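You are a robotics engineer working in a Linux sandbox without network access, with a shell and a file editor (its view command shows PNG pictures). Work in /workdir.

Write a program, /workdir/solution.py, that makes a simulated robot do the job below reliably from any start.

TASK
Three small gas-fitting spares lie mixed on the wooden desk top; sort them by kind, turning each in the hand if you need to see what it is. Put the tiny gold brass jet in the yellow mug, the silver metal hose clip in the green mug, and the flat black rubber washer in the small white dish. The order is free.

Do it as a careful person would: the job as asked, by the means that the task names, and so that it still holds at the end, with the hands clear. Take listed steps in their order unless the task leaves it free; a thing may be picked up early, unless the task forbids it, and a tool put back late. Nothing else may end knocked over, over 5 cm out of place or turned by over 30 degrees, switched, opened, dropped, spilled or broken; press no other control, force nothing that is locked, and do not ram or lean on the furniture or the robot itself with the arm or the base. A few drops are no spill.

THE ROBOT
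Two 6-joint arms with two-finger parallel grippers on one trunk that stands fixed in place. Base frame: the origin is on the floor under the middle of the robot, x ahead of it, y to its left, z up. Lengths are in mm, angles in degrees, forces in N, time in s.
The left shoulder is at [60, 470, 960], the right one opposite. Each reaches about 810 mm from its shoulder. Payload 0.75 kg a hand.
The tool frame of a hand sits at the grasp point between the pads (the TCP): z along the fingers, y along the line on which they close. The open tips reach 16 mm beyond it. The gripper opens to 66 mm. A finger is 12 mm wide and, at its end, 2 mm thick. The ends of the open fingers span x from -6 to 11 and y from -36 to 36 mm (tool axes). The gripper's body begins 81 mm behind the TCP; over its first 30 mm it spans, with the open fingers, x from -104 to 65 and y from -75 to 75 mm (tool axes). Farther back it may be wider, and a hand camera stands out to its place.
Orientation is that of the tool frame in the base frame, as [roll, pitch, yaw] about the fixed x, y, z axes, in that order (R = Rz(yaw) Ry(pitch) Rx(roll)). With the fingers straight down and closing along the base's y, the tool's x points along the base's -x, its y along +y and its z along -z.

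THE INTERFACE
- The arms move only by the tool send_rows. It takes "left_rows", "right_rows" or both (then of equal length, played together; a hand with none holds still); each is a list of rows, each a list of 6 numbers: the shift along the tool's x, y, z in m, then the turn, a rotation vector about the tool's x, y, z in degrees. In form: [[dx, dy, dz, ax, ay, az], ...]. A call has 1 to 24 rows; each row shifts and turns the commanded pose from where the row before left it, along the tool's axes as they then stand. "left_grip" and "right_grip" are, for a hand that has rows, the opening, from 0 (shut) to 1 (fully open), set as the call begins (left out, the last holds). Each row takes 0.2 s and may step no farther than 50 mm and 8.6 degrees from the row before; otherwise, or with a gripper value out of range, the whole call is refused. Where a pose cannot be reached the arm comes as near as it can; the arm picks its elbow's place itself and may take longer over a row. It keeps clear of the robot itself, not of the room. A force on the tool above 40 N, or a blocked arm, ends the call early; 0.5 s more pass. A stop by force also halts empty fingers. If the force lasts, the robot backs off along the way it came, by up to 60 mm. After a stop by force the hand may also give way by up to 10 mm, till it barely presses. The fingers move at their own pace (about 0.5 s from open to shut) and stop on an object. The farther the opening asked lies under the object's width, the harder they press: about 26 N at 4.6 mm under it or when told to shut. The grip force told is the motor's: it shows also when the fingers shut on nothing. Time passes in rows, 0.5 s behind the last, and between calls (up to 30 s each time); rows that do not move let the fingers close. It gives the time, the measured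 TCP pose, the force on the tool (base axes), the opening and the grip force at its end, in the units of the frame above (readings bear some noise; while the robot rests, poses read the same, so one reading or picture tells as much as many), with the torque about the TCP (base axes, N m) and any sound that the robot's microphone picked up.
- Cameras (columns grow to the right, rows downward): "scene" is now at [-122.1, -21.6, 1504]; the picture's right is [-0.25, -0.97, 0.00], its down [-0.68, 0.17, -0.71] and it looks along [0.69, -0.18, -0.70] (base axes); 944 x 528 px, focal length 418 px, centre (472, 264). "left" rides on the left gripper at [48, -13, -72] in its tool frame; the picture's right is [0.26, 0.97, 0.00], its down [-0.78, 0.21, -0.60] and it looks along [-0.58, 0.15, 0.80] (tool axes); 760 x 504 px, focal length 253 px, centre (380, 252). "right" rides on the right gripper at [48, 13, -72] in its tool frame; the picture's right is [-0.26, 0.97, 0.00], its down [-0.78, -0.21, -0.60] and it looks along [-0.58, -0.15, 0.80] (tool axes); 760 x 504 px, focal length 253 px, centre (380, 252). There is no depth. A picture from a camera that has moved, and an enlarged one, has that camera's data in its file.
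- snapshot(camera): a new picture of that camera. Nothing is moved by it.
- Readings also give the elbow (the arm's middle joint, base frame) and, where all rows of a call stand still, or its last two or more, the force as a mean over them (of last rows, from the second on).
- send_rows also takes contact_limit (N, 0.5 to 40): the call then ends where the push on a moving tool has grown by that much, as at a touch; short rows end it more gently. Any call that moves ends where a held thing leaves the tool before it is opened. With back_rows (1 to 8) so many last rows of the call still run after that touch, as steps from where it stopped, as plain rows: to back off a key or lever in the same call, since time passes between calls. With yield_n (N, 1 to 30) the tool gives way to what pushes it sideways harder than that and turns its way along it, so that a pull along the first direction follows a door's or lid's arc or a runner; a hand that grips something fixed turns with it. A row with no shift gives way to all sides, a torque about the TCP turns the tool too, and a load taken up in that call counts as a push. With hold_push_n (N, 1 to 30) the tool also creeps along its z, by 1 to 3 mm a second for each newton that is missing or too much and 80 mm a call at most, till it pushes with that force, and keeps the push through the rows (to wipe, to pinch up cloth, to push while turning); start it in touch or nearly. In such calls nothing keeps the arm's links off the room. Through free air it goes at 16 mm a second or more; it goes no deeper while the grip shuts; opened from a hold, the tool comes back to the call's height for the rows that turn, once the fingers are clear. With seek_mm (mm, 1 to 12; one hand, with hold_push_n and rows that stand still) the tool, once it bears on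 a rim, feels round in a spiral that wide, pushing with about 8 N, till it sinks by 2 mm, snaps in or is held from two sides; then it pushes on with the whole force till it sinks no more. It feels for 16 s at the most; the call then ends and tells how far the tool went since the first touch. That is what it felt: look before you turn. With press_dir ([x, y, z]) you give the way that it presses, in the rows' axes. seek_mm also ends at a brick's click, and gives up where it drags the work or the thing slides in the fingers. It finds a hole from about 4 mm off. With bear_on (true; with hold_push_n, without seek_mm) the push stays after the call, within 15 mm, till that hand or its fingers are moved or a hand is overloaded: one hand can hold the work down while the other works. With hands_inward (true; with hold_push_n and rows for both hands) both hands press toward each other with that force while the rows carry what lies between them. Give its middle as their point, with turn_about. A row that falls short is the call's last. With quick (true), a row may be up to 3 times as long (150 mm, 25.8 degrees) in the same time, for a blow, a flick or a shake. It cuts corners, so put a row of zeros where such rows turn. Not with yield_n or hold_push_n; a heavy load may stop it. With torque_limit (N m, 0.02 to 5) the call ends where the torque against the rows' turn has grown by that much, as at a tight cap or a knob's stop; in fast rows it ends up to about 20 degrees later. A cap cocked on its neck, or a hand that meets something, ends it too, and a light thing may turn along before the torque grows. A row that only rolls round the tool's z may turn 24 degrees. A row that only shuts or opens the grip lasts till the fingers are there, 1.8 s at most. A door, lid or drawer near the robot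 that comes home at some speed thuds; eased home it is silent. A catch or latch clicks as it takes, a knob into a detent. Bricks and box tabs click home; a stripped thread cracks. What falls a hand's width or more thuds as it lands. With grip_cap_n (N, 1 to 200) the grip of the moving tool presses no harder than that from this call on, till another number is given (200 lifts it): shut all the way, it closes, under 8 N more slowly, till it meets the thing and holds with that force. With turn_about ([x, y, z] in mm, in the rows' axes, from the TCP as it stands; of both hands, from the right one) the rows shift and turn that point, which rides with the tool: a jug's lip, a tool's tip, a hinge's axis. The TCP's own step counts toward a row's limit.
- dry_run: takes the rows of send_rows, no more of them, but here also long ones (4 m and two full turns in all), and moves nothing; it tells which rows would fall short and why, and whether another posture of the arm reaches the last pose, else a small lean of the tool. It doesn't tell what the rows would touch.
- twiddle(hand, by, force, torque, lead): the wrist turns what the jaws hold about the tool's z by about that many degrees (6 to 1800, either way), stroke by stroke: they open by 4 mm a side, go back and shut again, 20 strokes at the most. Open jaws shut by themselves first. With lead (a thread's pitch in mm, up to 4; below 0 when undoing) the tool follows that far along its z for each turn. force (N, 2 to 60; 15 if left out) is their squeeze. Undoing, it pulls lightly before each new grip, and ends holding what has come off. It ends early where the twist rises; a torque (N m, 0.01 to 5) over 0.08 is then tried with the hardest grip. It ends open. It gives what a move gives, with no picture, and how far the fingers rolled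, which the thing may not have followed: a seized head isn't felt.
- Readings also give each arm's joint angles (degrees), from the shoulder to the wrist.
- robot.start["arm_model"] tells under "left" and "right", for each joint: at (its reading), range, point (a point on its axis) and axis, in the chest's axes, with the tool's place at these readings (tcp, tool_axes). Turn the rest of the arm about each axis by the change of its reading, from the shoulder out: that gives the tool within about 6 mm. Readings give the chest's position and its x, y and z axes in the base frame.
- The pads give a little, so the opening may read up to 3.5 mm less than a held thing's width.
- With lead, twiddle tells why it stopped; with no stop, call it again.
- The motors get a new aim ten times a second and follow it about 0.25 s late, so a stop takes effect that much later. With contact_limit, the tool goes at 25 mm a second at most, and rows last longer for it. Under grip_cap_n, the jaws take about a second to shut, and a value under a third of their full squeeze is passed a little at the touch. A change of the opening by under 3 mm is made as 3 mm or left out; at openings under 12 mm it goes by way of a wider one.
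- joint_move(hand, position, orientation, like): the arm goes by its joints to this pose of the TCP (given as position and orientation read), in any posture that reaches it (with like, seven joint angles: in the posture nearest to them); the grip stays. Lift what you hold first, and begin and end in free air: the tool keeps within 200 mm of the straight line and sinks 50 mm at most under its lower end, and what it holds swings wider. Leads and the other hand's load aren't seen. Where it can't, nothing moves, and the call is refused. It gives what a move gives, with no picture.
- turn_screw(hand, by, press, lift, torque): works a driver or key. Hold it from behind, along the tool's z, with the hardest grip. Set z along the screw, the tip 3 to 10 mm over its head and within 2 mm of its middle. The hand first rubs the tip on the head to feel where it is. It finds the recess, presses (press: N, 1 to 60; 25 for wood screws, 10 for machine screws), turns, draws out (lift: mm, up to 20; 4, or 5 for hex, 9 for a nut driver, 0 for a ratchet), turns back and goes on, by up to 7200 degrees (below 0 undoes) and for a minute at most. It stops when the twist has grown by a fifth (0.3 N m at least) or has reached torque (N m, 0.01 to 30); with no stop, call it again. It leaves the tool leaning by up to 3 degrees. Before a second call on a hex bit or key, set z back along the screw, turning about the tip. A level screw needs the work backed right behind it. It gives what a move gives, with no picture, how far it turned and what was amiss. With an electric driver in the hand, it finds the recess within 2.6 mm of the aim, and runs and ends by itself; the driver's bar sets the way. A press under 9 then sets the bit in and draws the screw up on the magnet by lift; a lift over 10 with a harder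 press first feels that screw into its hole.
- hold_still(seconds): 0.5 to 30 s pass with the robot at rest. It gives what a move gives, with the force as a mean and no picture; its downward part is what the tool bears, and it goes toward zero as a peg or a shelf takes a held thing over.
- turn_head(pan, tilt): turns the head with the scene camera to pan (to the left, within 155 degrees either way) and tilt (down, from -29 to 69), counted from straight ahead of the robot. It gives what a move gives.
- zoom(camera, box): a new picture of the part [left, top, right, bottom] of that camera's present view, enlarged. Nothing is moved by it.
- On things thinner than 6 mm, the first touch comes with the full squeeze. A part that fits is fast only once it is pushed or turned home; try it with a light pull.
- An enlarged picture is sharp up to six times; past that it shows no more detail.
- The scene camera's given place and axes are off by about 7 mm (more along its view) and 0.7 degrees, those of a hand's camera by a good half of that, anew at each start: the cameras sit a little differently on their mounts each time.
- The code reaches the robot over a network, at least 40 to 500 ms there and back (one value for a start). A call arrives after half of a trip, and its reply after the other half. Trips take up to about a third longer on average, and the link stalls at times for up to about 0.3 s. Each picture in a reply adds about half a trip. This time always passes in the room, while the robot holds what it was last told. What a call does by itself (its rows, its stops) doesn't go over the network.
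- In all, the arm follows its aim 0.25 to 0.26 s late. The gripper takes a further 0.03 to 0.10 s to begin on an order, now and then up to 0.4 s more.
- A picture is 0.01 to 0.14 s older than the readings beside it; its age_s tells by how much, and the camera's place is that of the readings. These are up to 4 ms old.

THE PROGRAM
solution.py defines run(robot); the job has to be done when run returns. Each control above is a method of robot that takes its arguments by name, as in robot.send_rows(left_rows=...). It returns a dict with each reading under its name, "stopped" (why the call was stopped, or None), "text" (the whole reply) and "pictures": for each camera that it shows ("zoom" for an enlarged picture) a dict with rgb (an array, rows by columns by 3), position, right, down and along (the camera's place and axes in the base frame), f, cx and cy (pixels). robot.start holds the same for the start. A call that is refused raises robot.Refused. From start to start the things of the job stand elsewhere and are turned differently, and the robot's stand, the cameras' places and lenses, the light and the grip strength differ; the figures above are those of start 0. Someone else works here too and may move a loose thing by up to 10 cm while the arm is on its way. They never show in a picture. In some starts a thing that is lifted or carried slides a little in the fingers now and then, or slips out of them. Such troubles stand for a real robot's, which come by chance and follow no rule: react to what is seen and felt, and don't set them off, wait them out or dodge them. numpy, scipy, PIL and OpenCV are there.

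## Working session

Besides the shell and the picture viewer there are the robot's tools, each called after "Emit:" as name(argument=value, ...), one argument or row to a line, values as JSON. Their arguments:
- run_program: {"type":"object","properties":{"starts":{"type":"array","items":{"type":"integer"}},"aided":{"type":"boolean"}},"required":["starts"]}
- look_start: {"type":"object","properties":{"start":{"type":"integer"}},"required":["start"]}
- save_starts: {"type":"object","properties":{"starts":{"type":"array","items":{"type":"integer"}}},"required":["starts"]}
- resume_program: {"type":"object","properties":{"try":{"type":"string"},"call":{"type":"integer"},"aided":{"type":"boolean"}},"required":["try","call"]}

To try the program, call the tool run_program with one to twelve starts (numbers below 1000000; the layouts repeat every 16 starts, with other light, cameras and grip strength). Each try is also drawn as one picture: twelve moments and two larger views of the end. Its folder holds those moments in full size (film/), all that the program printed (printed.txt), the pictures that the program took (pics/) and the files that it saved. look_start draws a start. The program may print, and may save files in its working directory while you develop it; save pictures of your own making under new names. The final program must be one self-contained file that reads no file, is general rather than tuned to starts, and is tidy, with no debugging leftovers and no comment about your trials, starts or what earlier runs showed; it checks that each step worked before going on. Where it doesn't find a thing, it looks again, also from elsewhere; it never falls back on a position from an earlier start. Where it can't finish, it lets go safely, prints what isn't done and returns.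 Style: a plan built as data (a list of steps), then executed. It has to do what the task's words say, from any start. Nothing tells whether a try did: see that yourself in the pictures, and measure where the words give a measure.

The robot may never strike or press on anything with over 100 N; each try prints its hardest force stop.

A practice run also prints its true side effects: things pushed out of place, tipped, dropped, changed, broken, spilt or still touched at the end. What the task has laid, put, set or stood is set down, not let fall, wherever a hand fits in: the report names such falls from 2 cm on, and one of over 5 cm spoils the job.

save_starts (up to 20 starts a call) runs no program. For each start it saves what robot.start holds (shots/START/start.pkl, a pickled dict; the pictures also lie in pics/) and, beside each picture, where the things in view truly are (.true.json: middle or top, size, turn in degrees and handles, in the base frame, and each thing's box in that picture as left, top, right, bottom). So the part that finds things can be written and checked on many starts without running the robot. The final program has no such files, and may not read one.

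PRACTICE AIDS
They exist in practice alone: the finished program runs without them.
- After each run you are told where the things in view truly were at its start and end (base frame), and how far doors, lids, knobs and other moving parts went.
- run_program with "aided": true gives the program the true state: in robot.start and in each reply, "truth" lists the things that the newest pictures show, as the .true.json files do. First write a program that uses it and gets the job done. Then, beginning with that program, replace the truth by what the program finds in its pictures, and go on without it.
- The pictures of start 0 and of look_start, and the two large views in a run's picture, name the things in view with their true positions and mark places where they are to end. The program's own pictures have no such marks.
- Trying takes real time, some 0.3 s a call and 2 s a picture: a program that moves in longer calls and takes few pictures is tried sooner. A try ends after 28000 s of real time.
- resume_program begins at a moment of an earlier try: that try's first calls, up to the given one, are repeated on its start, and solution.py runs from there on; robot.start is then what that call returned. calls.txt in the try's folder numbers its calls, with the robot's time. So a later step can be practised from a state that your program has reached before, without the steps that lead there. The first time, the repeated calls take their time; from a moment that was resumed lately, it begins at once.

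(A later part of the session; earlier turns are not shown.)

Emit:
run_program(
  starts=[2,9],
  aided=true,
)

```text
start 2: the program ran to its end; ended at 422 s after 224 calls; force stops 2, the hardest at 40 N; side effects: none; picture: runs/009_start2/film.png
truly, at the start (base frame, mm): brass jet middle [421.0, -126.0, 806.0], turned 81.0 degrees; mug middle [608.0, -40.0, 847.0], turned 0.0 degrees; hose clip middle [416.0, -221.0, 804.0], turned -66.0 degrees; mug middle [598.0, -150.0, 847.0], turned 0.0 degrees; gas washer middle [426.0, 140.0, 801.0], turned -4.0 degrees; small dish middle [471.0, 59.0, 818.0], turned 161.0 degrees; calculator equals key middle [518.0, 202.0, 825.0], slid to -0.0 (shut 0.0, open 3.0); calculator zero key middle [516.0, 231.0, 825.0], slid to -0.0 (shut 0.0, open 3.0); calculator plus key middle [549.0, 175.0, 825.0], slid to -0.0 (shut 0.0, open 3.0); calculator clear key middle [514.0, 259.0, 825.0], slid to -0.0 (shut 0.0, open 3.0); calculator nine key middle [547.0, 204.0, 825.0], slid to -0.0 (shut 0.0, open 3.0); calculator eight key middle [545.0, 233.0, 825.0], slid to -0.0 (shut 0.0, open 3.0); calculator minus key middle [578.0, 177.0, 825.0], slid to -0.0 (shut 0.0, open 3.0); calculator seven key middle [543.0, 261.0, 825.0], slid to -0.0 (shut 0.0, open 3.0); calculator six key middle [575.0, 206.0, 825.0], slid to -0.0 (shut 0.0, open 3.0); calculator five key middle [573.0, 235.0, 825.0], slid to -0.0 (shut 0.0, open 3.0)
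truly, at the end (base frame, mm): mug middle [608.0, -40.0, 847.0], turned 0.0 degrees; hose clip middle [416.0, -221.0, 804.0], turned -66.0 degrees; mug middle [598.0, -150.0, 847.0], turned 0.0 degrees; gas washer middle [463.0, -15.0, 805.0], turned -27.0 degrees; small dish middle [460.0, -14.0, 818.0], turned 160.0 degrees; calculator clear key middle [514.0, 259.0, 825.0], slid to -0.0 (shut 0.0, open 3.0); calculator zero key middle [516.0, 231.0, 825.0], slid to -0.0 (shut 0.0, open 3.0); garlic roll middle [508.0, -491.0, 823.0]; calculator equals key middle [518.0, 202.0, 825.0], slid to -0.0 (shut 0.0, open 3.0); calculator seven key middle [543.0, 261.0, 825.0], slid to -0.0 (shut 0.0, open 3.0); gas receipt middle [530.0, -300.0, 800.0], its own corners [[469.0, -360.0, 800.0], [567.0, -378.0, 800.0], [591.0, -240.0, 800.0], [493.0, -222.0, 800.0]], 100% lying open; calculator eight key middle [545.0, 233.0, 825.0], slid to -0.0 (shut 0.0, open 3.0); calculator nine key middle [547.0, 204.0, 825.0], slid to -0.0 (shut 0.0, open 3.0); calculator four key middle [571.0, 264.0, 825.0], slid to -0.0 (shut 0.0, open 3.0); calculator five key middle [573.0, 235.0, 825.0], slid to -0.0 (shut 0.0, open 3.0); calculator plus key middle [549.0, 175.0, 825.0], slid to -0.0 (shut 0.0, open 3.0)
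truly, parts that move: calculator equals key slides from 0 (shut) to 3 (open) mm: -0 at the start, -0 to -0 on the way, -0 at the end; calculator zero key slides from 0 (shut) to 3 (open) mm: -0 at the start, -0 to -0 on the way, -0 at the end; calculator plus key slides from 0 (shut) to 3 (open) mm: -0 at the start, -0 to -0 on the way, -0 at the end; calculator clear key slides from 0 (shut) to 3 (open) mm: -0 at the start, -0 to -0 on the way, -0 at the end; calculator nine key slides from 0 (shut) to 3 (open) mm: -0 at the start, -0 to -0 on the way, -0 at the end; calculator eight key slides from 0 (shut) to 3 (open) mm: -0 at the start, -0 to -0 on the way, -0 at the end; calculator minus key slides from 0 (shut) to 3 (open) mm: -0 at the start, -0 to -0 on the way, -0 at the end; calculator seven key slides from 0 (shut) to 3 (open) mm: -0 at the start, -0 to -0 on the way, -0 at the end
brass jet: the arm was stopped: stopped in row 4 (left hand): the force on the tool passed its limit at 40 N (the readings are from after the stop); the commanded pose is now the measured one
hose clip: the arm was stopped: stopped in row 4 (left hand): the force on the tool passed its limit at 40 N (the readings are from after the stop); the commanded pose is now the measured one
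hose clip: the hand camera does not show it
brass jet: the hand camera does not show it
hose clip: the hand camera does not show it
brass jet: the hand camera does not show it
hose clip: the hand camera does not show it
brass jet: the hand camera does not show it
hose clip: the hand camera does not show it
brass jet: the hand camera does not show it
hose clip: the hand camera does not show it
brass jet: it lies out of reach
hose clip: the hand camera does not show it
Done: rubber washer into the white dish
NOT DONE: brass jet into the yellow mug
NOT DONE: hose clip into the green mug
calls 224 pics 107 cpu 86

start 9: the program ran to its end; ended at 618 s after 408 calls; force stops 2, the hardest at 40 N; side effects: none; picture: runs/009_start9/film.png
truly, at the start (base frame, mm): brass jet middle [493.0, 89.0, 806.0], turned -136.0 degrees; mug middle [608.0, -40.0, 847.0], turned 0.0 degrees; hose clip middle [492.0, -161.0, 804.0], turned 124.0 degrees; mug middle [598.0, -150.0, 847.0], turned 0.0 degrees; gas washer middle [486.0, 11.0, 801.0], turned 160.0 degrees; small dish middle [573.0, 65.0, 818.0], turned 2.0 degrees; calculator equals key middle [518.0, 201.0, 825.0], slid to -0.0 (shut 0.0, open 3.0); calculator zero key middle [516.0, 230.0, 825.0], slid to -0.0 (shut 0.0, open 3.0); calculator clear key middle [514.0, 259.0, 825.0], slid to -0.0 (shut 0.0, open 3.0); calculator plus key middle [549.0, 175.0, 825.0], slid to -0.0 (shut 0.0, open 3.0); calculator nine key middle [547.0, 204.0, 825.0], slid to -0.0 (shut 0.0, open 3.0); calculator eight key middle [545.0, 232.0, 825.0], slid to -0.0 (shut 0.0, open 3.0); calculator seven key middle [543.0, 261.0, 825.0], slid to -0.0 (shut 0.0, open 3.0); calculator minus key middle [578.0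, 177.0, 825.0], slid to -0.0 (shut 0.0, open 3.0); calculator six key middle [576.0, 206.0, 825.0], slid to -0.0 (shut 0.0, open 3.0); calculator five key middle [574.0, 234.0, 825.0], slid to -0.0 (shut 0.0, open 3.0)
truly, at the end (base frame, mm): brass jet middle [600.0, -17.0, 812.0], turned 165.0 degrees; mug middle [608.0, -40.0, 847.0], turned 0.0 degrees; hose clip middle [492.0, -161.0, 804.0], turned 124.0 degrees; mug middle [598.0, -150.0, 847.0], turned 0.0 degrees; gas washer middle [416.0, -5.0, 801.0], turned 101.0 degrees; small dish middle [573.0, 65.0, 818.0], turned 2.0 degrees; calculator clear key middle [514.0, 259.0, 825.0], slid to -0.0 (shut 0.0, open 3.0); calculator zero key middle [516.0, 230.0, 825.0], slid to -0.0 (shut 0.0, open 3.0); calculator seven key middle [543.0, 261.0, 825.0], slid to -0.0 (shut 0.0, open 3.0); calculator equals key middle [518.0, 201.0, 825.0], slid to -0.0 (shut 0.0, open 3.0); garlic roll middle [508.0, -491.0, 823.0]; gas receipt middle [530.0, -300.0, 800.0], its own corners [[469.0, -360.0, 800.0], [567.0, -378.0, 800.0], [591.0, -240.0, 800.0], [493.0, -222.0, 800.0]], 100% lying open; calculator eight key middle [545.0, 232.0, 825.0], slid to -0.0 (shut 0.0, open 3.0); calculator nine key middle [547.0, 204.0, 825.0], slid to -0.0 (shut 0.0, open 3.0); calculator four key middle [571.0, 263.0, 825.0], slid to -0.0 (shut 0.0, open 3.0); calculator five key middle [574.0, 234.0, 825.0], slid to -0.0 (shut 0.0, open 3.0)
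truly, parts that move: calculator equals key slides from 0 (shut) to 3 (open) mm: -0 at the start, -0 to -0 on the way, -0 at the end; calculator zero key slides from 0 (shut) to 3 (open) mm: -0 at the start, -0 to -0 on the way, -0 at the end; calculator clear key slides from 0 (shut) to 3 (open) mm: -0 at the start, -0 to -0 on the way, -0 at the end; calculator plus key slides from 0 (shut) to 3 (open) mm: -0 at the start, -0 to -0 on the way, -0 at the end; calculator nine key slides from 0 (shut) to 3 (open) mm: -0 at the start, -0 to -0 on the way, -0 at the end; calculator eight key slides from 0 (shut) to 3 (open) mm: -0 at the start, -0 to -0 on the way, -0 at the end; calculator seven key slides from 0 (shut) to 3 (open) mm: -0 at the start, -0 to -0 on the way, -0 at the end; calculator minus key slides from 0 (shut) to 3 (open) mm: -0 at the start, -0 to -0 on the way, -0 at the end
rubber washer: the fingers did not close on it
brass jet: the arm was stopped: stopped in row 3 (left hand): the force on the tool passed its limit at 40 N (the readings are from after the stop); the commanded pose is now the measured one
hose clip: the hand camera does not show it
rubber washer: the fingers did not close on it
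brass jet: the arm was stopped: stopped in row 3 (left hand): the force on the tool passed its limit at 40 N (the readings are from after the stop); the commanded pose is now the measured one
hose clip: the hand camera does not show it
rubber washer: the fingers did not close on it
hose clip: the hand camera does not show it
rubber washer: it slipped out of the fingers
brass jet: something on the desk was moved
hose clip: the hand camera does not show it
rubber washer: the fingers did not close on it
brass jet: something on the desk was moved
hose clip: the hand camera does not show it
rubber washer: the fingers did not close on it
brass jet: something on the desk was moved
hose clip: the hand camera does not show it
rubber washer: it was put down for the other hand
brass jet: something on the desk was moved
hose clip: the hand camera does not show it
NOT DONE: rubber washer into the white dish
NOT DONE: brass jet into the yellow mug
NOT DONE: hose clip into the green mug
calls 408 pics 148 cpu 99
```

```bash
cd /workdir; grep -B14 -A6 STOPPED runs/009_start2/notes.txt | cut -c1-215 | head -24; echo; grep -B5 -A3 STOPPED runs/009_start9/notes.txt | cut -c1-215 | head -9; echo; grep -A7 "== approach hose" runs/009_start2/notes.txt | cut -c1-110 | head -9;  grep -A7 "== approach hose" runs/009_start9/notes.txt | cut -c1-110 | head -9; grep -A22 "== land rubber" runs/009_start9/notes.txt | cut -c1-215 | head -22
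```

```text
  move#37 l to [457.9  -3.5 812.8] d [ -0.9  -0.8 -35.8] off [-1.6  0.7 -0.1] rot [0.2 0.1 0.4] gap 19.2 F [ 4.8 -6.7  5.6] lag [-0.02  0.2  -0.82  0.1   0.16 -0.13]
  move#38 l to [457.9  -3.5 809.3] d [ 1.6 -0.7 -3.4] off [-0.6  0.5 -1.8] rot [ 0.4  0.2 -0.1] gap 19.2 F [-8.   8.1  3.2] lag [-0.16 -0.34 -0.53  0.16 -0.43 -0.04]
  move#39 l to [457.9  -3.5 805.8] d [ 0.6 -0.5 -1.7] off [-0.1  0.2 -0.5] rot [-0.   0.4  0. ] gap 19.2 F [ 23.  -28.5  -0.9] lag [-0.01 -2.57 -0.23 -0.24 -0.25  0.09]
  move#40 l to [457.9  -3.5 802.3] d [ 0.1 -0.2 -3. ] off [1.4 0.3 2.8] rot [-0.  -0.1 -0. ] gap 19.2 F [ 17.  -19.8  -0.4] lag [ 0.08 -2.36 -0.05 -0.08 -0.35  0.07]
  move#41 l to [457.9  -3.5 798.8] d [-1.4 -0.3 -6.3] off [ 1.6 -0.7  4.4] rot [-0.2 -0.1 -0. ] gap 19.2 F [-7.6 10.6  8.8] lag [ 0.07 -0.07  0.55  0.07 -0.69  0.09]
  move#42 l to [457.9  -3.5 795.3] d [-1.6  0.7 -7.9] off [ 2.6 -1.9  7.4] rot [-0.6 -0.5 -0. ] gap 19.2 F [-3.9  6.2  9.6] lag [ 0.07  0.22  0.12  0.08 -0.15  0.08]
  [pic call 44 snapshot]
  search white dish [461.7 -11.5 799.3] 0.70
  move#46 l to [457.9  -3.5 848.8] d [-3.4  2.8 45.5] off [ -1.8   2.9 -15.5] rot [0.6 0.5 0.1] gap 28.2 F [ 2.2 -2.3 -1.6] lag [ 0.05  0.5  -4.78 -0.05  2.69 -0.05]
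== confirm rubber washer call 46 t 71.8
  [pic call 47 zoom]
  lens [-0.8  0.1  2. ] 0.64
  search rubber washer [464.9  -9.7 804.8] 0.95
== locate brass jet call 47 t 71.8
  STOPPED stopped in row 4 (left hand): the force on the tool passed its limit at 40 N (the readings are from after the stop); the commanded pose is now the measured one
!! SETBACK the arm was stopped: stopped in row 4 (left hand): the force on the tool passed its limit at 40 N (the readings are from after the stop); the commanded pose is now the measured one
== locate hose clip call 48 t 73.7
  STOPPED stopped in row 4 (left hand): the force on the tool passed its limit at 40 N (the readings are from after the stop); the commanded pose is now the measured one
!! SETBACK the arm was stopped: stopped in row 4 (left hand): the force on the tool passed its limit at 40 N (the readings are from after the stop); the commanded pose is now the measured one
== locate brass jet call 49 t 75.3
  move#50 l to [454.9   0.9 937. ] d [ 0.   0.  78.7] off [  0.4  -0.1 -13.6] rot [ 1.1  0.9 -0. ] gap 28.2 F [-2.1  3.2 -9.6] lag [-0.07 -4.28  0.18 -0.2  -0.53 -0.08]
  move#51 l to [ 260.   338.4 1074.9] d [-195.3  337.6  151.5] off [ 0.5 -1.4  4.1] rot [-0.7 -1.   0. ] gap 28.2 F [11.5 -7.6  5.6] lag [-0.34 -1.78 -0.3  -0.16  0.54 -0.39]
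  [pic call 53 zoom]
  search white dish [461.4   7.4 800. ] 0.96

  search rubber washer [483.7   9.8 806.2] 0.93
== grip rubber washer call 35 t 44.7
!! SETBACK the fingers did not close on it
== locate brass jet call 37 t 47.4
  move#38 l to [482.2  10.7 937. ] d [  0.    0.  129.6] off [-0.   0.6 -1.3] rot [ 0.3 -0.1 -0. ] gap 37.0 F [-22.6  25.7  -7.8] lag [ 0.06 -0.45 -0.95  0.19  0.22 -0.11]
  STOPPED stopped in row 3 (left hand): the force on the tool passed its limit at 40 N (the readings are from after the stop); the commanded pose is now the measured one
!! SETBACK the arm was stopped: stopped in row 3 (left hand): the force on the tool passed its limit at 40 N (the readings are from after the stop); the commanded pose is now the measured one
== locate hose clip call 39 t 51.1
  move#40 l to [ 260.   338.3 1075. ] d [-218.6  320.7  137. ] off [ 0.  -2.   1.4] rot [-0.7 -1.3 -0.4] gap 37.0 F [ 9.5 -8.1  5.9] lag [-0.66 -2.1  -0.51  0.24  1.24 -0.14]

== approach hose clip call 90 t 146.2
  move#91 r to [ 399.7 -212.9  927. ] d [ 141.5  128.3 -155.2] off [1.9 1.7 4. ] rot [ 0.6 -0.4  0.4] gap 39.0
  [pic call 92 zoom]
  search rubber washer [ 422.  -197.6  800. ] 0.20
  search hose clip [ 419.2 -198.1  800. ] 0.75
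  [pic call 93 zoom]
  lens [-8.8 -0.7  1.1] 0.91
  search rubber washer [ 418.1 -222.   800. ] 0.72
--
== approach hose clip call 42 t 56.0
  move#43 r to [ 478.8 -168.8  927. ] d [ 219.6  170.3 -148. ] off [1.  0.8 2. ] rot [ 0.3 -0.4 -0. ] gap 39.0
  [pic call 44 zoom]
  search rubber washer [ 504.  -161.5  800. ] 0.23
  search hose clip [ 501.6 -160.3  800. ] 0.72
  [pic call 45 zoom]
  lens [-9.7  3.  10.7] 0.76
  search rubber washer [ 496.4 -167.5  800. ] 0.69
--
== land rubber washer call 17 t 24.2
  [pic call 18 zoom]
  lens [3.  1.1 0.3] 0.78
  search rubber washer [486.3   6.1 800. ] 0.94
  measure rubber washer [483.8   7.9 804.1] [0.4 0.6] 0.95
  move#19 l to [484.1   8.3 811. ] d [ 4.9 -2.2 -7.4] off [-1.4  1.9 -0.8] rot [0.1 0.3 0.1] gap 37.0 F [-23.3  24.5   0. ] lag [-0.13 -0.29 -1.14 -0.1   0.45 -0.01]
  move#20 l to [484.1   8.3 811. ] d [ 1.4 -1.9  0.8] off [-0.7  0.1 -0.1] rot [0.1 0.3 0.1] gap 37.0 F [-21.9  23.5   0.8] lag [ 0.12 -0.55 -0.57 -0.12 -0.09 -0.02]
  move#21 l to [484.1   8.3 807.5] d [ 0.7 -0.1 -3.4] off [-0.  -0.7 -1.1] rot [-0.1 -0.2  0.1] gap 37.0 F [ 6.7 -6.7  5. ] lag [ 0.04 -0.6   0.07  0.01 -0.32 -0.19]
  move#22 l to [484.1   8.3 804. ] d [ 0.   0.7 -2.4] off [ 0.1 -0.8  1.9] rot [-0.3 -0.3  0. ] gap 37.0 F [ 16.6 -19.6  10.7] lag [-0.21 -0.13 -0.37  0.01  0.16 -0.1 ]
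  move#23 l to [484.1   8.3 800.5] d [-0.1  0.8 -5.4] off [-0.  -0.7  5.5] rot [-0.  -0.1 -0.1] gap 37.0 F [-17.3  17.9   4.6] lag [-0.2  -0.18 -0.25 -0.02 -0.49 -0.  ]
  [pic call 25 zoom]
  lens [2.9 1.1 0.4] 0.72
  search rubber washer [483.2   9.8 807.7] 0.94
  move#26 l to [485.6   6.4 812.7] d [0. 0. 5.] off [-0.7  0.2 -1.7] rot [ 0.  -0.  -0.2] gap 37.0 F [-21.   22.1  -1.4] lag [-0.02 -0.4  -1.21 -0.06  0.45  0.17]
  move#27 l to [481.   12.1 812.7] d [-3.8  5.5  1.7] off [-0.5  0.2 -6.2] rot [0.2 0.1 0.1] gap 37.0 F [ 24.2 -25.5  -3.1] lag [-0.19 -2.97  0.06 -0.01 -0.24 -0.16]
  move#28 l to [481.   12.1 812.7] d [ 0.5 -0.2  6.2] off [ 1.3 -1.1  0.9] rot [-0.3 -0.3  0. ] gap 37.0 F [ 21.8 -22.6  -3.7] lag [-0.14 -2.92 -0.46 -0.01  0.26 -0.04]
  move#29 l to [481.   12.1 812.7] d [-1.3  1.1 -0.9] off [-1.2  1.9 -1.9] rot [0.4 0.3 0. ] gap 37.0 F [ 5.3 -6.1 -5.3] lag [-0.12 -2.87 -0.2   0.01  0.   -0.01]
  move#30 l to [481.   12.1 812.7] d [ 1.2 -1.9  1.9] off [ 0.1 -0.   1. ] rot [-0.  -0.1  0. ] gap 37.0 F [-2.   2.4 -4.9] lag [-0.16 -2.73 -0.61  0.03 -0.28 -0.06]
  move#31 l to [481.   12.1 809.2] d [-0.1  0.  -4.5] off [-0.1 -0.  -0.4] rot [-0.3 -0.2 -0. ] gap 37.0 F [ 7.  -7.5  4.2] lag [-0.14 -0.2  -0.89 -0.06  0.44  0.03]
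  move#32 l to [481.   12.1 805.7] d [ 0.1  0.  -3.1] off [-0.2  0.3  0.4] rot [-0.1 -0.  -0. ] gap 37.0 F [-16.2  16.4   1.7] lag [-0.11 -0.27 -1.01 -0.16  0.32  0.06]
  move#33 l to [481.   12.1 802.2] d [ 0.2 -0.3 -3.9] off [ 0.6 -0.5  3.8] rot [-0.1 -0.2 -0.2] gap 37.0 F [-22.4  23.8   4.3] lag [-0.13 -0.26 -0.38 -0.1  -0.56  0.08]
  [pic call 35 zoom]
```

```bash
cd /workdir && cat build.sh && wc -l src/*.py && cat src/a_head.py src/b_vision.py
```

```text
#!/bin/sh
cd /workdir; cat src/*.py > dev/main.py
if [ "$1" = final ]; then cp dev/main.py solution.py; else cat dev/main.py dev/wrap.py > solution.py; fi
python3 -c "import ast;ast.parse(open('/workdir/solution.py').read())"
   90 src/a_head.py
  244 src/b_vision.py
   55 src/c_hand.py
  215 src/d_arm.py
  116 src/e_desk.py
  341 src/f_job.py
 1061 total
"""Sort three gas-fitting spares: washer to the dish, jet to the yellow mug, clip to the green mug.

The head camera maps the desk. The hand cameras then measure each thing relative to the fingertips,
because the arm's own readings are too coarse for parts this small. Lengths are in mm, angles in degrees.
"""
from collections import namedtuple

import cv2
import numpy as np
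from scipy.spatial.transform import Rotation

# radius, height: outer size. edge: half the width over which its outline is compared.
# sure: the least match at which it counts as seen.
Thing = namedtuple('Thing', 'name radius height edge sure')
WASHER = Thing('rubber washer', 10.8, 3.0, 1.5, 0.55)
JET = Thing('brass jet', 7.0, 13.0, 2.0, 0.35)
CLIP = Thing('hose clip', 9.5, 8.0, 1.5, 0.45)
DISH = Thing('white dish', 46.2, 35.5, 2.0, 0.55)
YELLOW_MUG = Thing('yellow mug', 39.2, 95.0, 2.0, 0.35)
GREEN_MUG = Thing('green mug', 39.2, 95.0, 2.0, 0.35)
MUGS = (YELLOW_MUG, GREEN_MUG)
VESSELS = (DISH,) + MUGS
HOMES = {WASHER: DISH, JET: YELLOW_MUG, CLIP: GREEN_MUG}

DESK_HEIGHT = 800.0
WORK_AREA = np.array([[330.0, -380.0], [740.0, 290.0]])
DISH_FLOOR = 5.5
RIM_WIDTH = 4.0
CLUTTER_HEIGHT = 32.0
SAFE_HEIGHT = 122.0    # fingertips at this height over the desk pass over the mugs
ATTEMPTS = 7
# Heights and distances from the mug's axis.
MUG_PROFILE = np.array([[2.5, 35.0], [12.0, 37.5], [95.0, 39.2]])
HANDLE = np.array([[82, 50], [82, 57], [79, 63], [74, 68], [62, 72], [48, 72], [32, 66], [21, 59], [14, 50]], float)
UP = np.array([0.0, 0.0, 1.0])


class Setback(Exception):
    """A step did not work; the desk has to be looked at anew."""


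# ---------------------------------------------------------------- geometry

def unit(vectors):
    return vectors / (np.linalg.norm(vectors, axis=-1, keepdims=True) + 1e-9)


def apart(a, b):
    """Horizontal distance between places."""
    return np.linalg.norm(np.asarray(a)[..., :2] - np.asarray(b)[..., :2], axis=-1)


def heading(azimuth):
    angle = np.radians(azimuth)
    return np.stack([np.cos(angle), np.sin(angle), np.zeros_like(angle)], -1)


def rotation(vector):
    return cv2.Rodrigues(np.radians(np.asarray(vector, float)))[0]


def rotation_vector(matrix):
    return Rotation.from_matrix(matrix).as_rotvec(degrees=True)


def grid(low, high, step, z):
    x, y = np.meshgrid(np.arange(low[0], high[0], step), np.arange(low[1], high[1], step), indexing='ij')
    return np.dstack([x, y, np.full_like(x, z)])


def ramp(values, low, high):
    return np.clip((values - low) / (high - low), 0, 1)


def maximise(score, start, spread, rounds=10, count=240):
    """Cross-entropy search. score rates a whole array of trials at once."""
    random = np.random.default_rng(0)
    mean = best = np.array(start, float)
    root = np.diag(spread)
    for _ in range(rounds):
        trials = mean + random.standard_normal((count, len(mean))) @ root
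        trials[0] = best
        values = score(trials)
        elite = trials[np.argsort(-values)[:count // 8]]
        steps = elite - mean
        root = np.linalg.cholesky(steps.T @ steps / len(steps) + 1e-8 * np.eye(len(mean))).T
        best, mean = elite[0], elite.mean(0)
    return best, float(values.max())


# ---------------------------------------------------------------- seeing

class View:
    """A picture with its camera. Samples that fall outside it or on the fingers are NaN."""

    def __init__(self, picture):
        self.place = np.array(picture['position'], float)
        self.axes = np.array([picture['right'], picture['down'], picture['along']], float)
        self.focal = float(picture['f'])
        self.centre = np.array([picture['cx'], picture['cy']], float) - 0.5
        self.rgb = np.asarray(picture['rgb'], np.float32)[..., :3]
        self.hidden = np.zeros(self.rgb.shape[:2], np.uint8)
        red, green, blue = cv2.split(np.log(cv2.blur(self.rgb, (5, 5))[::4, ::4] + 8))
        warm, gold = red - green, green - blue
        wood = (warm > 0.08) & (warm < 0.45) & (gold > 0.15) & (gold < 0.65)
        self.wood_tint = (np.median(warm[wood]), np.median(gold[wood])) if wood.mean() > 0.05 else (0.2, 0.33)

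    def pixels(self, points):
        local = (points - self.place) @ self.axes.T
        depth = np.maximum(local[..., 2:], 1e-3)
        return np.clip(local[..., :2] / depth * self.focal + self.centre, -2e4, 2e4)

    def scale(self, points):
        """Pixels per mm at these points."""
        return self.focal / np.maximum((points - self.place) @ self.axes[2], 20)

    def hide(self, points, margin):
        hull = cv2.convexHull(self.pixels(points).astype(np.int32))
        cv2.fillConvexPoly(self.hidden, hull, 1)
        cv2.polylines(self.hidden, [hull], True, 1, max(1, int(2 * margin * self.scale(points[0]))))

    def colours(self, blur):
        """Log colours, with their red-green and green-blue differences counted from those of the wood."""
        light = np.log(cv2.GaussianBlur(self.rgb, (0, 0), max(blur, 0.5)) + 8)
        light[self.hidden > 0] = np.nan
        red, green, blue = cv2.split(light)
        return light, red - green - float(self.wood_tint[0]), green - blue - float(self.wood_tint[1])

    def sample(self, image, pixels):
        flat = pixels.reshape(len(pixels), -1, 2).astype(np.float32)
        values = cv2.remap(image, flat, None, cv2.INTER_LINEAR, borderValue=(np.nan,) * 4)
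        return values.reshape(pixels.shape[:-1] + image.shape[2:])

    def outline(self, curves):
        """Pixels of curves that run anticlockwise as seen, and the outward direction at each."""
        pixels = self.pixels(curves).astype(np.float32)
        return pixels, unit(np.gradient(pixels, axis=1)[..., ::-1] * np.float32([-1, 1]))

    def across(self, image, curves, offsets):
        """For each offset, samples that far outside the curves."""
        pixels, outward = self.outline(curves)
        outward *= self.scale(curves)[..., None]
        return [self.sample(image, pixels + np.float32(offset) * outward) for offset in offsets]


def woodiness(warm, gold):
    return ramp(warm, -0.12, -0.06) * ramp(gold, -0.22, -0.14) * ramp(gold, 0.45, 0.3)


def mug_colour(mug, warm, gold):
    chroma = gold - warm
    green = ramp(-warm - 0.3 * chroma, -0.05, 0.05)
    return ramp(chroma, 0.1, 0.45) * (green if mug == GREEN_MUG else 1 - green)


def seen_mean(values, least=0.6):
    """Mean over what is in view; it counts for less where under this share is."""
    seen = np.isfinite(values)
    return np.where(seen, values, 0).sum(1) / np.maximum(seen.sum(1), least * values.shape[1])


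def cylinder(place, radius, height):
    ring = place + radius * heading(np.arange(0, 360, 15.0))
    return np.vstack([ring, ring + UP * height])


def around(view, poses, radius, angle, height):
    """Points round upright things. A pose is the foot's middle and two tilts; angle 0 faces the camera."""
    foot = poses[:, None, :3]
    tilt = np.radians(poses[:, None, 3:5])
    axis = unit(np.concatenate([tilt, np.ones_like(tilt[..., :1])], -1))
    side = unit(np.cross(axis, view.place - foot))
    front = np.cross(side, axis)
    parts = (radius * np.cos(angle), radius * np.sin(angle), height + 0 * angle)
    return foot + sum(part[..., None] * way for part, way in zip(parts, (front, side, axis)))


def circle(count):
    return (np.arange(count) + 0.5) * 2 * np.pi / count


def rim_steps(view, vessel, blue, poses, edge):
    """A glazed rim holds more blue than the wood or paint outside it."""
    rim = around(view, poses, vessel.radius, circle(40), vessel.height)
    inner, outer = view.across(blue, rim, (-edge, edge))
    return np.tanh((inner - outer) / 0.4)


def match_mug(view, mug, edge, scale):
    light, warm, gold = view.colours(0.35 * edge * scale)
    colour, blue = mug_colour(mug, warm, gold), light[..., 2].copy()
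    arc, rise = np.linspace(-0.9, 0.9, 12), np.linspace(12, mug.height - 8, 10)

    def wall(poses, angle, height):
        return around(view, poses, np.interp(height, *MUG_PROFILE.T), angle, height)

    def score(poses):
        limb = np.arccos(np.minimum(mug.radius / apart(poses, view.place), 0.9))[:, None]
        steps = [rim_steps(view, mug, blue, poses, edge)]
        for angle, height in ((limb * arc, MUG_PROFILE[0, 0]), (limb + 0 * rise, rise), (-limb + 0 * rise, rise[::-1])):
            inner, outer = view.across(colour, wall(poses, angle, height), (-edge, edge))
            steps.append(inner - outer)
        body = wall(poses, limb * np.tile([-0.7, 0, 0.7], len(rise)), np.repeat(rise, 3))
        return seen_mean(np.hstack(steps)) * ramp(seen_mean(view.sample(colour, view.pixels(body)), 0.3), 0.1, 0.9)
    return score


def match_dish(view, dish, edge, scale):
    light, warm, gold = view.colours(0.35 * edge * scale)
    blue = light[..., 2].copy()
    white = ramp(warm, -0.05, -0.11) * ramp(warm, -0.4, -0.3) * ramp(gold, 0.1, -0.05)
    paint = sum(mug_colour(mug, warm, gold) for mug in MUGS)

    def score(poses):
        inside = view.pixels(around(view, poses, dish.radius * np.tile([0.4, 0.8], 12), circle(24), dish.height))
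        below = view.pixels(around(view, poses, dish.radius, np.linspace(-0.8, 0.8, 7), dish.height / 3))
        return (seen_mean(rim_steps(view, dish, blue, poses, edge))
                * ramp(seen_mean(view.sample(white, inside), 0.4), 0.2, 0.8)
                * ramp(seen_mean(view.sample(paint, below), 0.1), 0.8, 0.5))
    return score


def match_washer(view, washer, edge, scale):
    red = view.colours(0.35 * edge * scale)[0][..., 0].copy()
    angle = circle(36)
    height = np.where(np.cos(angle) > 0.1, 0, washer.height)

    def score(poses):
        inner, outer = view.across(red, around(view, poses, washer.radius, angle, height), (-edge, edge))
        face = view.sample(red, view.pixels(around(view, poses, 8.0, circle(8), washer.height)))
        hole = view.sample(red, view.pixels(poses[:, None, :3] + UP * washer.height / 2))
        outline = seen_mean(np.tanh((outer - inner) / 0.7), 0.75)
        return outline * (0.5 + 0.5 * ramp(seen_mean(hole - face), 0.0, 0.3))
    return score


def match_jet(view, jet, edge, scale):
    _, warm, gold = view.colours(0.35 * edge * scale)
    brass = ramp(gold, 0.1, 0.45) * ramp(warm, -0.3, -0.15)
    wood = woodiness(warm, gold)
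    ring = np.stack([np.cos(circle(16)), np.sin(circle(16))], -1)

    def score(poses):
        middle = poses[:, None, :3] + UP * 0.41 * jet.height
        pixel, size = view.pixels(middle), view.scale(middle)[..., None] * jet.radius
        body = sum(seen_mean(view.sample(brass, pixel + ring * size * part)) for part in (0.25, 0.55, 0.8, 1.05)) / 4
        alone = ramp(seen_mean(view.sample(brass, pixel + ring * size * 1.8)), 0.6, 0.1)
        return body * alone * ramp(seen_mean(view.sample(wood, pixel + ring * size * 2.4), 0.3), 0.0, 0.6)
    return score


def match_clip(view, clip, edge, scale):
    """Polished metal takes any colour, so only the direction of its edges is compared."""
    light, warm, gold = view.colours(0.25 * scale)
    wood = woodiness(warm, gold)
    down, right = np.gradient(light * scale, axis=(0, 1))
    tensor = np.dstack([part.sum(-1) for part in (right ** 2 - down ** 2, 2 * right * down, right ** 2 + down ** 2)])
    tensor = cv2.GaussianBlur(tensor, (0, 0), max(0.4 * edge * scale, 0.4))
    grain = tensor[..., :2] / (tensor[..., 2:] + 0.07 ** 2)

    def agreement(poses, angle, height):
        pixels, outward = view.outline(around(view, poses, clip.radius, angle, height))
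        x, y = outward[..., 0], outward[..., 1]
        return (view.sample(grain, pixels) * np.stack([x * x - y * y, 2 * x * y], -1)).sum(-1)

    def score(poses):
        edges = np.hstack([agreement(poses, circle(24), clip.height), agreement(poses, np.linspace(-1.2, 1.2, 9), 0)])
        beyond = view.pixels(around(view, poses, 2 * clip.radius, circle(12), 3.0))
        return seen_mean(edges, 0.75) * ramp(seen_mean(view.sample(wood, beyond), 0.3), 0.3, 0.8)
    return score


MATCHERS = {WASHER: match_washer, JET: match_jet, CLIP: match_clip,
            DISH: match_dish, YELLOW_MUG: match_mug, GREEN_MUG: match_mug}
Sighting = namedtuple('Sighting', 'place axis match')


def matcher(view, thing, near, edge):
    """A function that rates poses of the thing; a wider edge forgives more."""
    return MATCHERS[thing](view, thing, edge, float(view.scale(near)))


def search(view, thing, places, step):
    """The best match for a thing that stands on or between these places, which lie a step apart."""
    pixels = view.pixels(places + UP * thing.height / 2)
    margin = view.scale(places)[:, None] * thing.radius
    places = places[((pixels > -margin) & (pixels < view.hidden.shape[::-1] + margin)).all(1)]
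    if not len(places):
        return Sighting(None, UP, 0.0)
    near = np.median(places, 0)
    coarse, fine = matcher(view, thing, near, max(step, thing.edge)), matcher(view, thing, near, thing.edge)
    poses = np.hstack([places, np.zeros((len(places), 2))])
    values = np.hstack([coarse(poses[first:first + 4000]) for first in range(0, len(poses), 4000)])
    found = []
    for _ in range(4):
        start = poses[np.argmax(values)]
        values[apart(poses, start) < thing.radius] = -1
        shift, match = maximise(lambda shifts: fine(start + np.pad(shifts, ((0, 0), (0, 3)))),
                                [0, 0], [step, step], rounds=5, count=64)
        found.append(Sighting(start[:3] + [*shift, 0], UP, match))
    return max(found, key=lambda sighting: sighting.match)


def measure(view, thing, place, tilt=4.0):
    """Fit distance and tilt as well, from the thing's known size and shape."""
    ray = unit(place - view.place)
    pose, size = np.r_[place, 0, 0], thing.radius / 40
    for edge, spread in ((2.0, 1.0), (0.6, 0.3)):
        score = matcher(view, thing, place, thing.edge * edge)

        def poses(trials):
            return pose + trials[:, :5] + trials[:, 5:] * np.r_[ray, 0, 0]

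        def rate(trials):
            trial = poses(trials)
            return score(trial) - 0.01 * (trial[:, 3:] ** 2).sum(1) / tilt ** 2

        best, _ = maximise(rate, np.zeros(6), spread * np.array([3 * size] * 3 + [tilt / 2] * 2 + [10]), rounds=14)
        pose = poses(best[None])[0]
    match = float(matcher(view, thing, place, thing.edge)(pose[None])[0])
    return Sighting(pose[:3], unit(np.r_[np.radians(pose[3:]), 1]), match)


def handle_direction(view, mug, place):
    """The way in which the handle points, judged by what shows of it beside the body."""
    body = np.zeros(view.hidden.shape, np.float32)
    ways = heading(np.arange(0, 360, 6.0))
    rims = np.vstack([place + ways * (radius + 1) + UP * height for height, radius in MUG_PROFILE])
    cv2.fillConvexPoly(body, cv2.convexHull(view.pixels(rims).astype(np.int32)), 1)
    evidence = (mug_colour(mug, *view.colours(0.7)[1:]) - 0.3) * (1 - body)
    loops = place + ways[:, None] * HANDLE[:, 1:] + UP * HANDLE[:, :1]
    return ways[np.argmax(np.nansum(view.sample(evidence, view.pixels(loops)), 1))]
```

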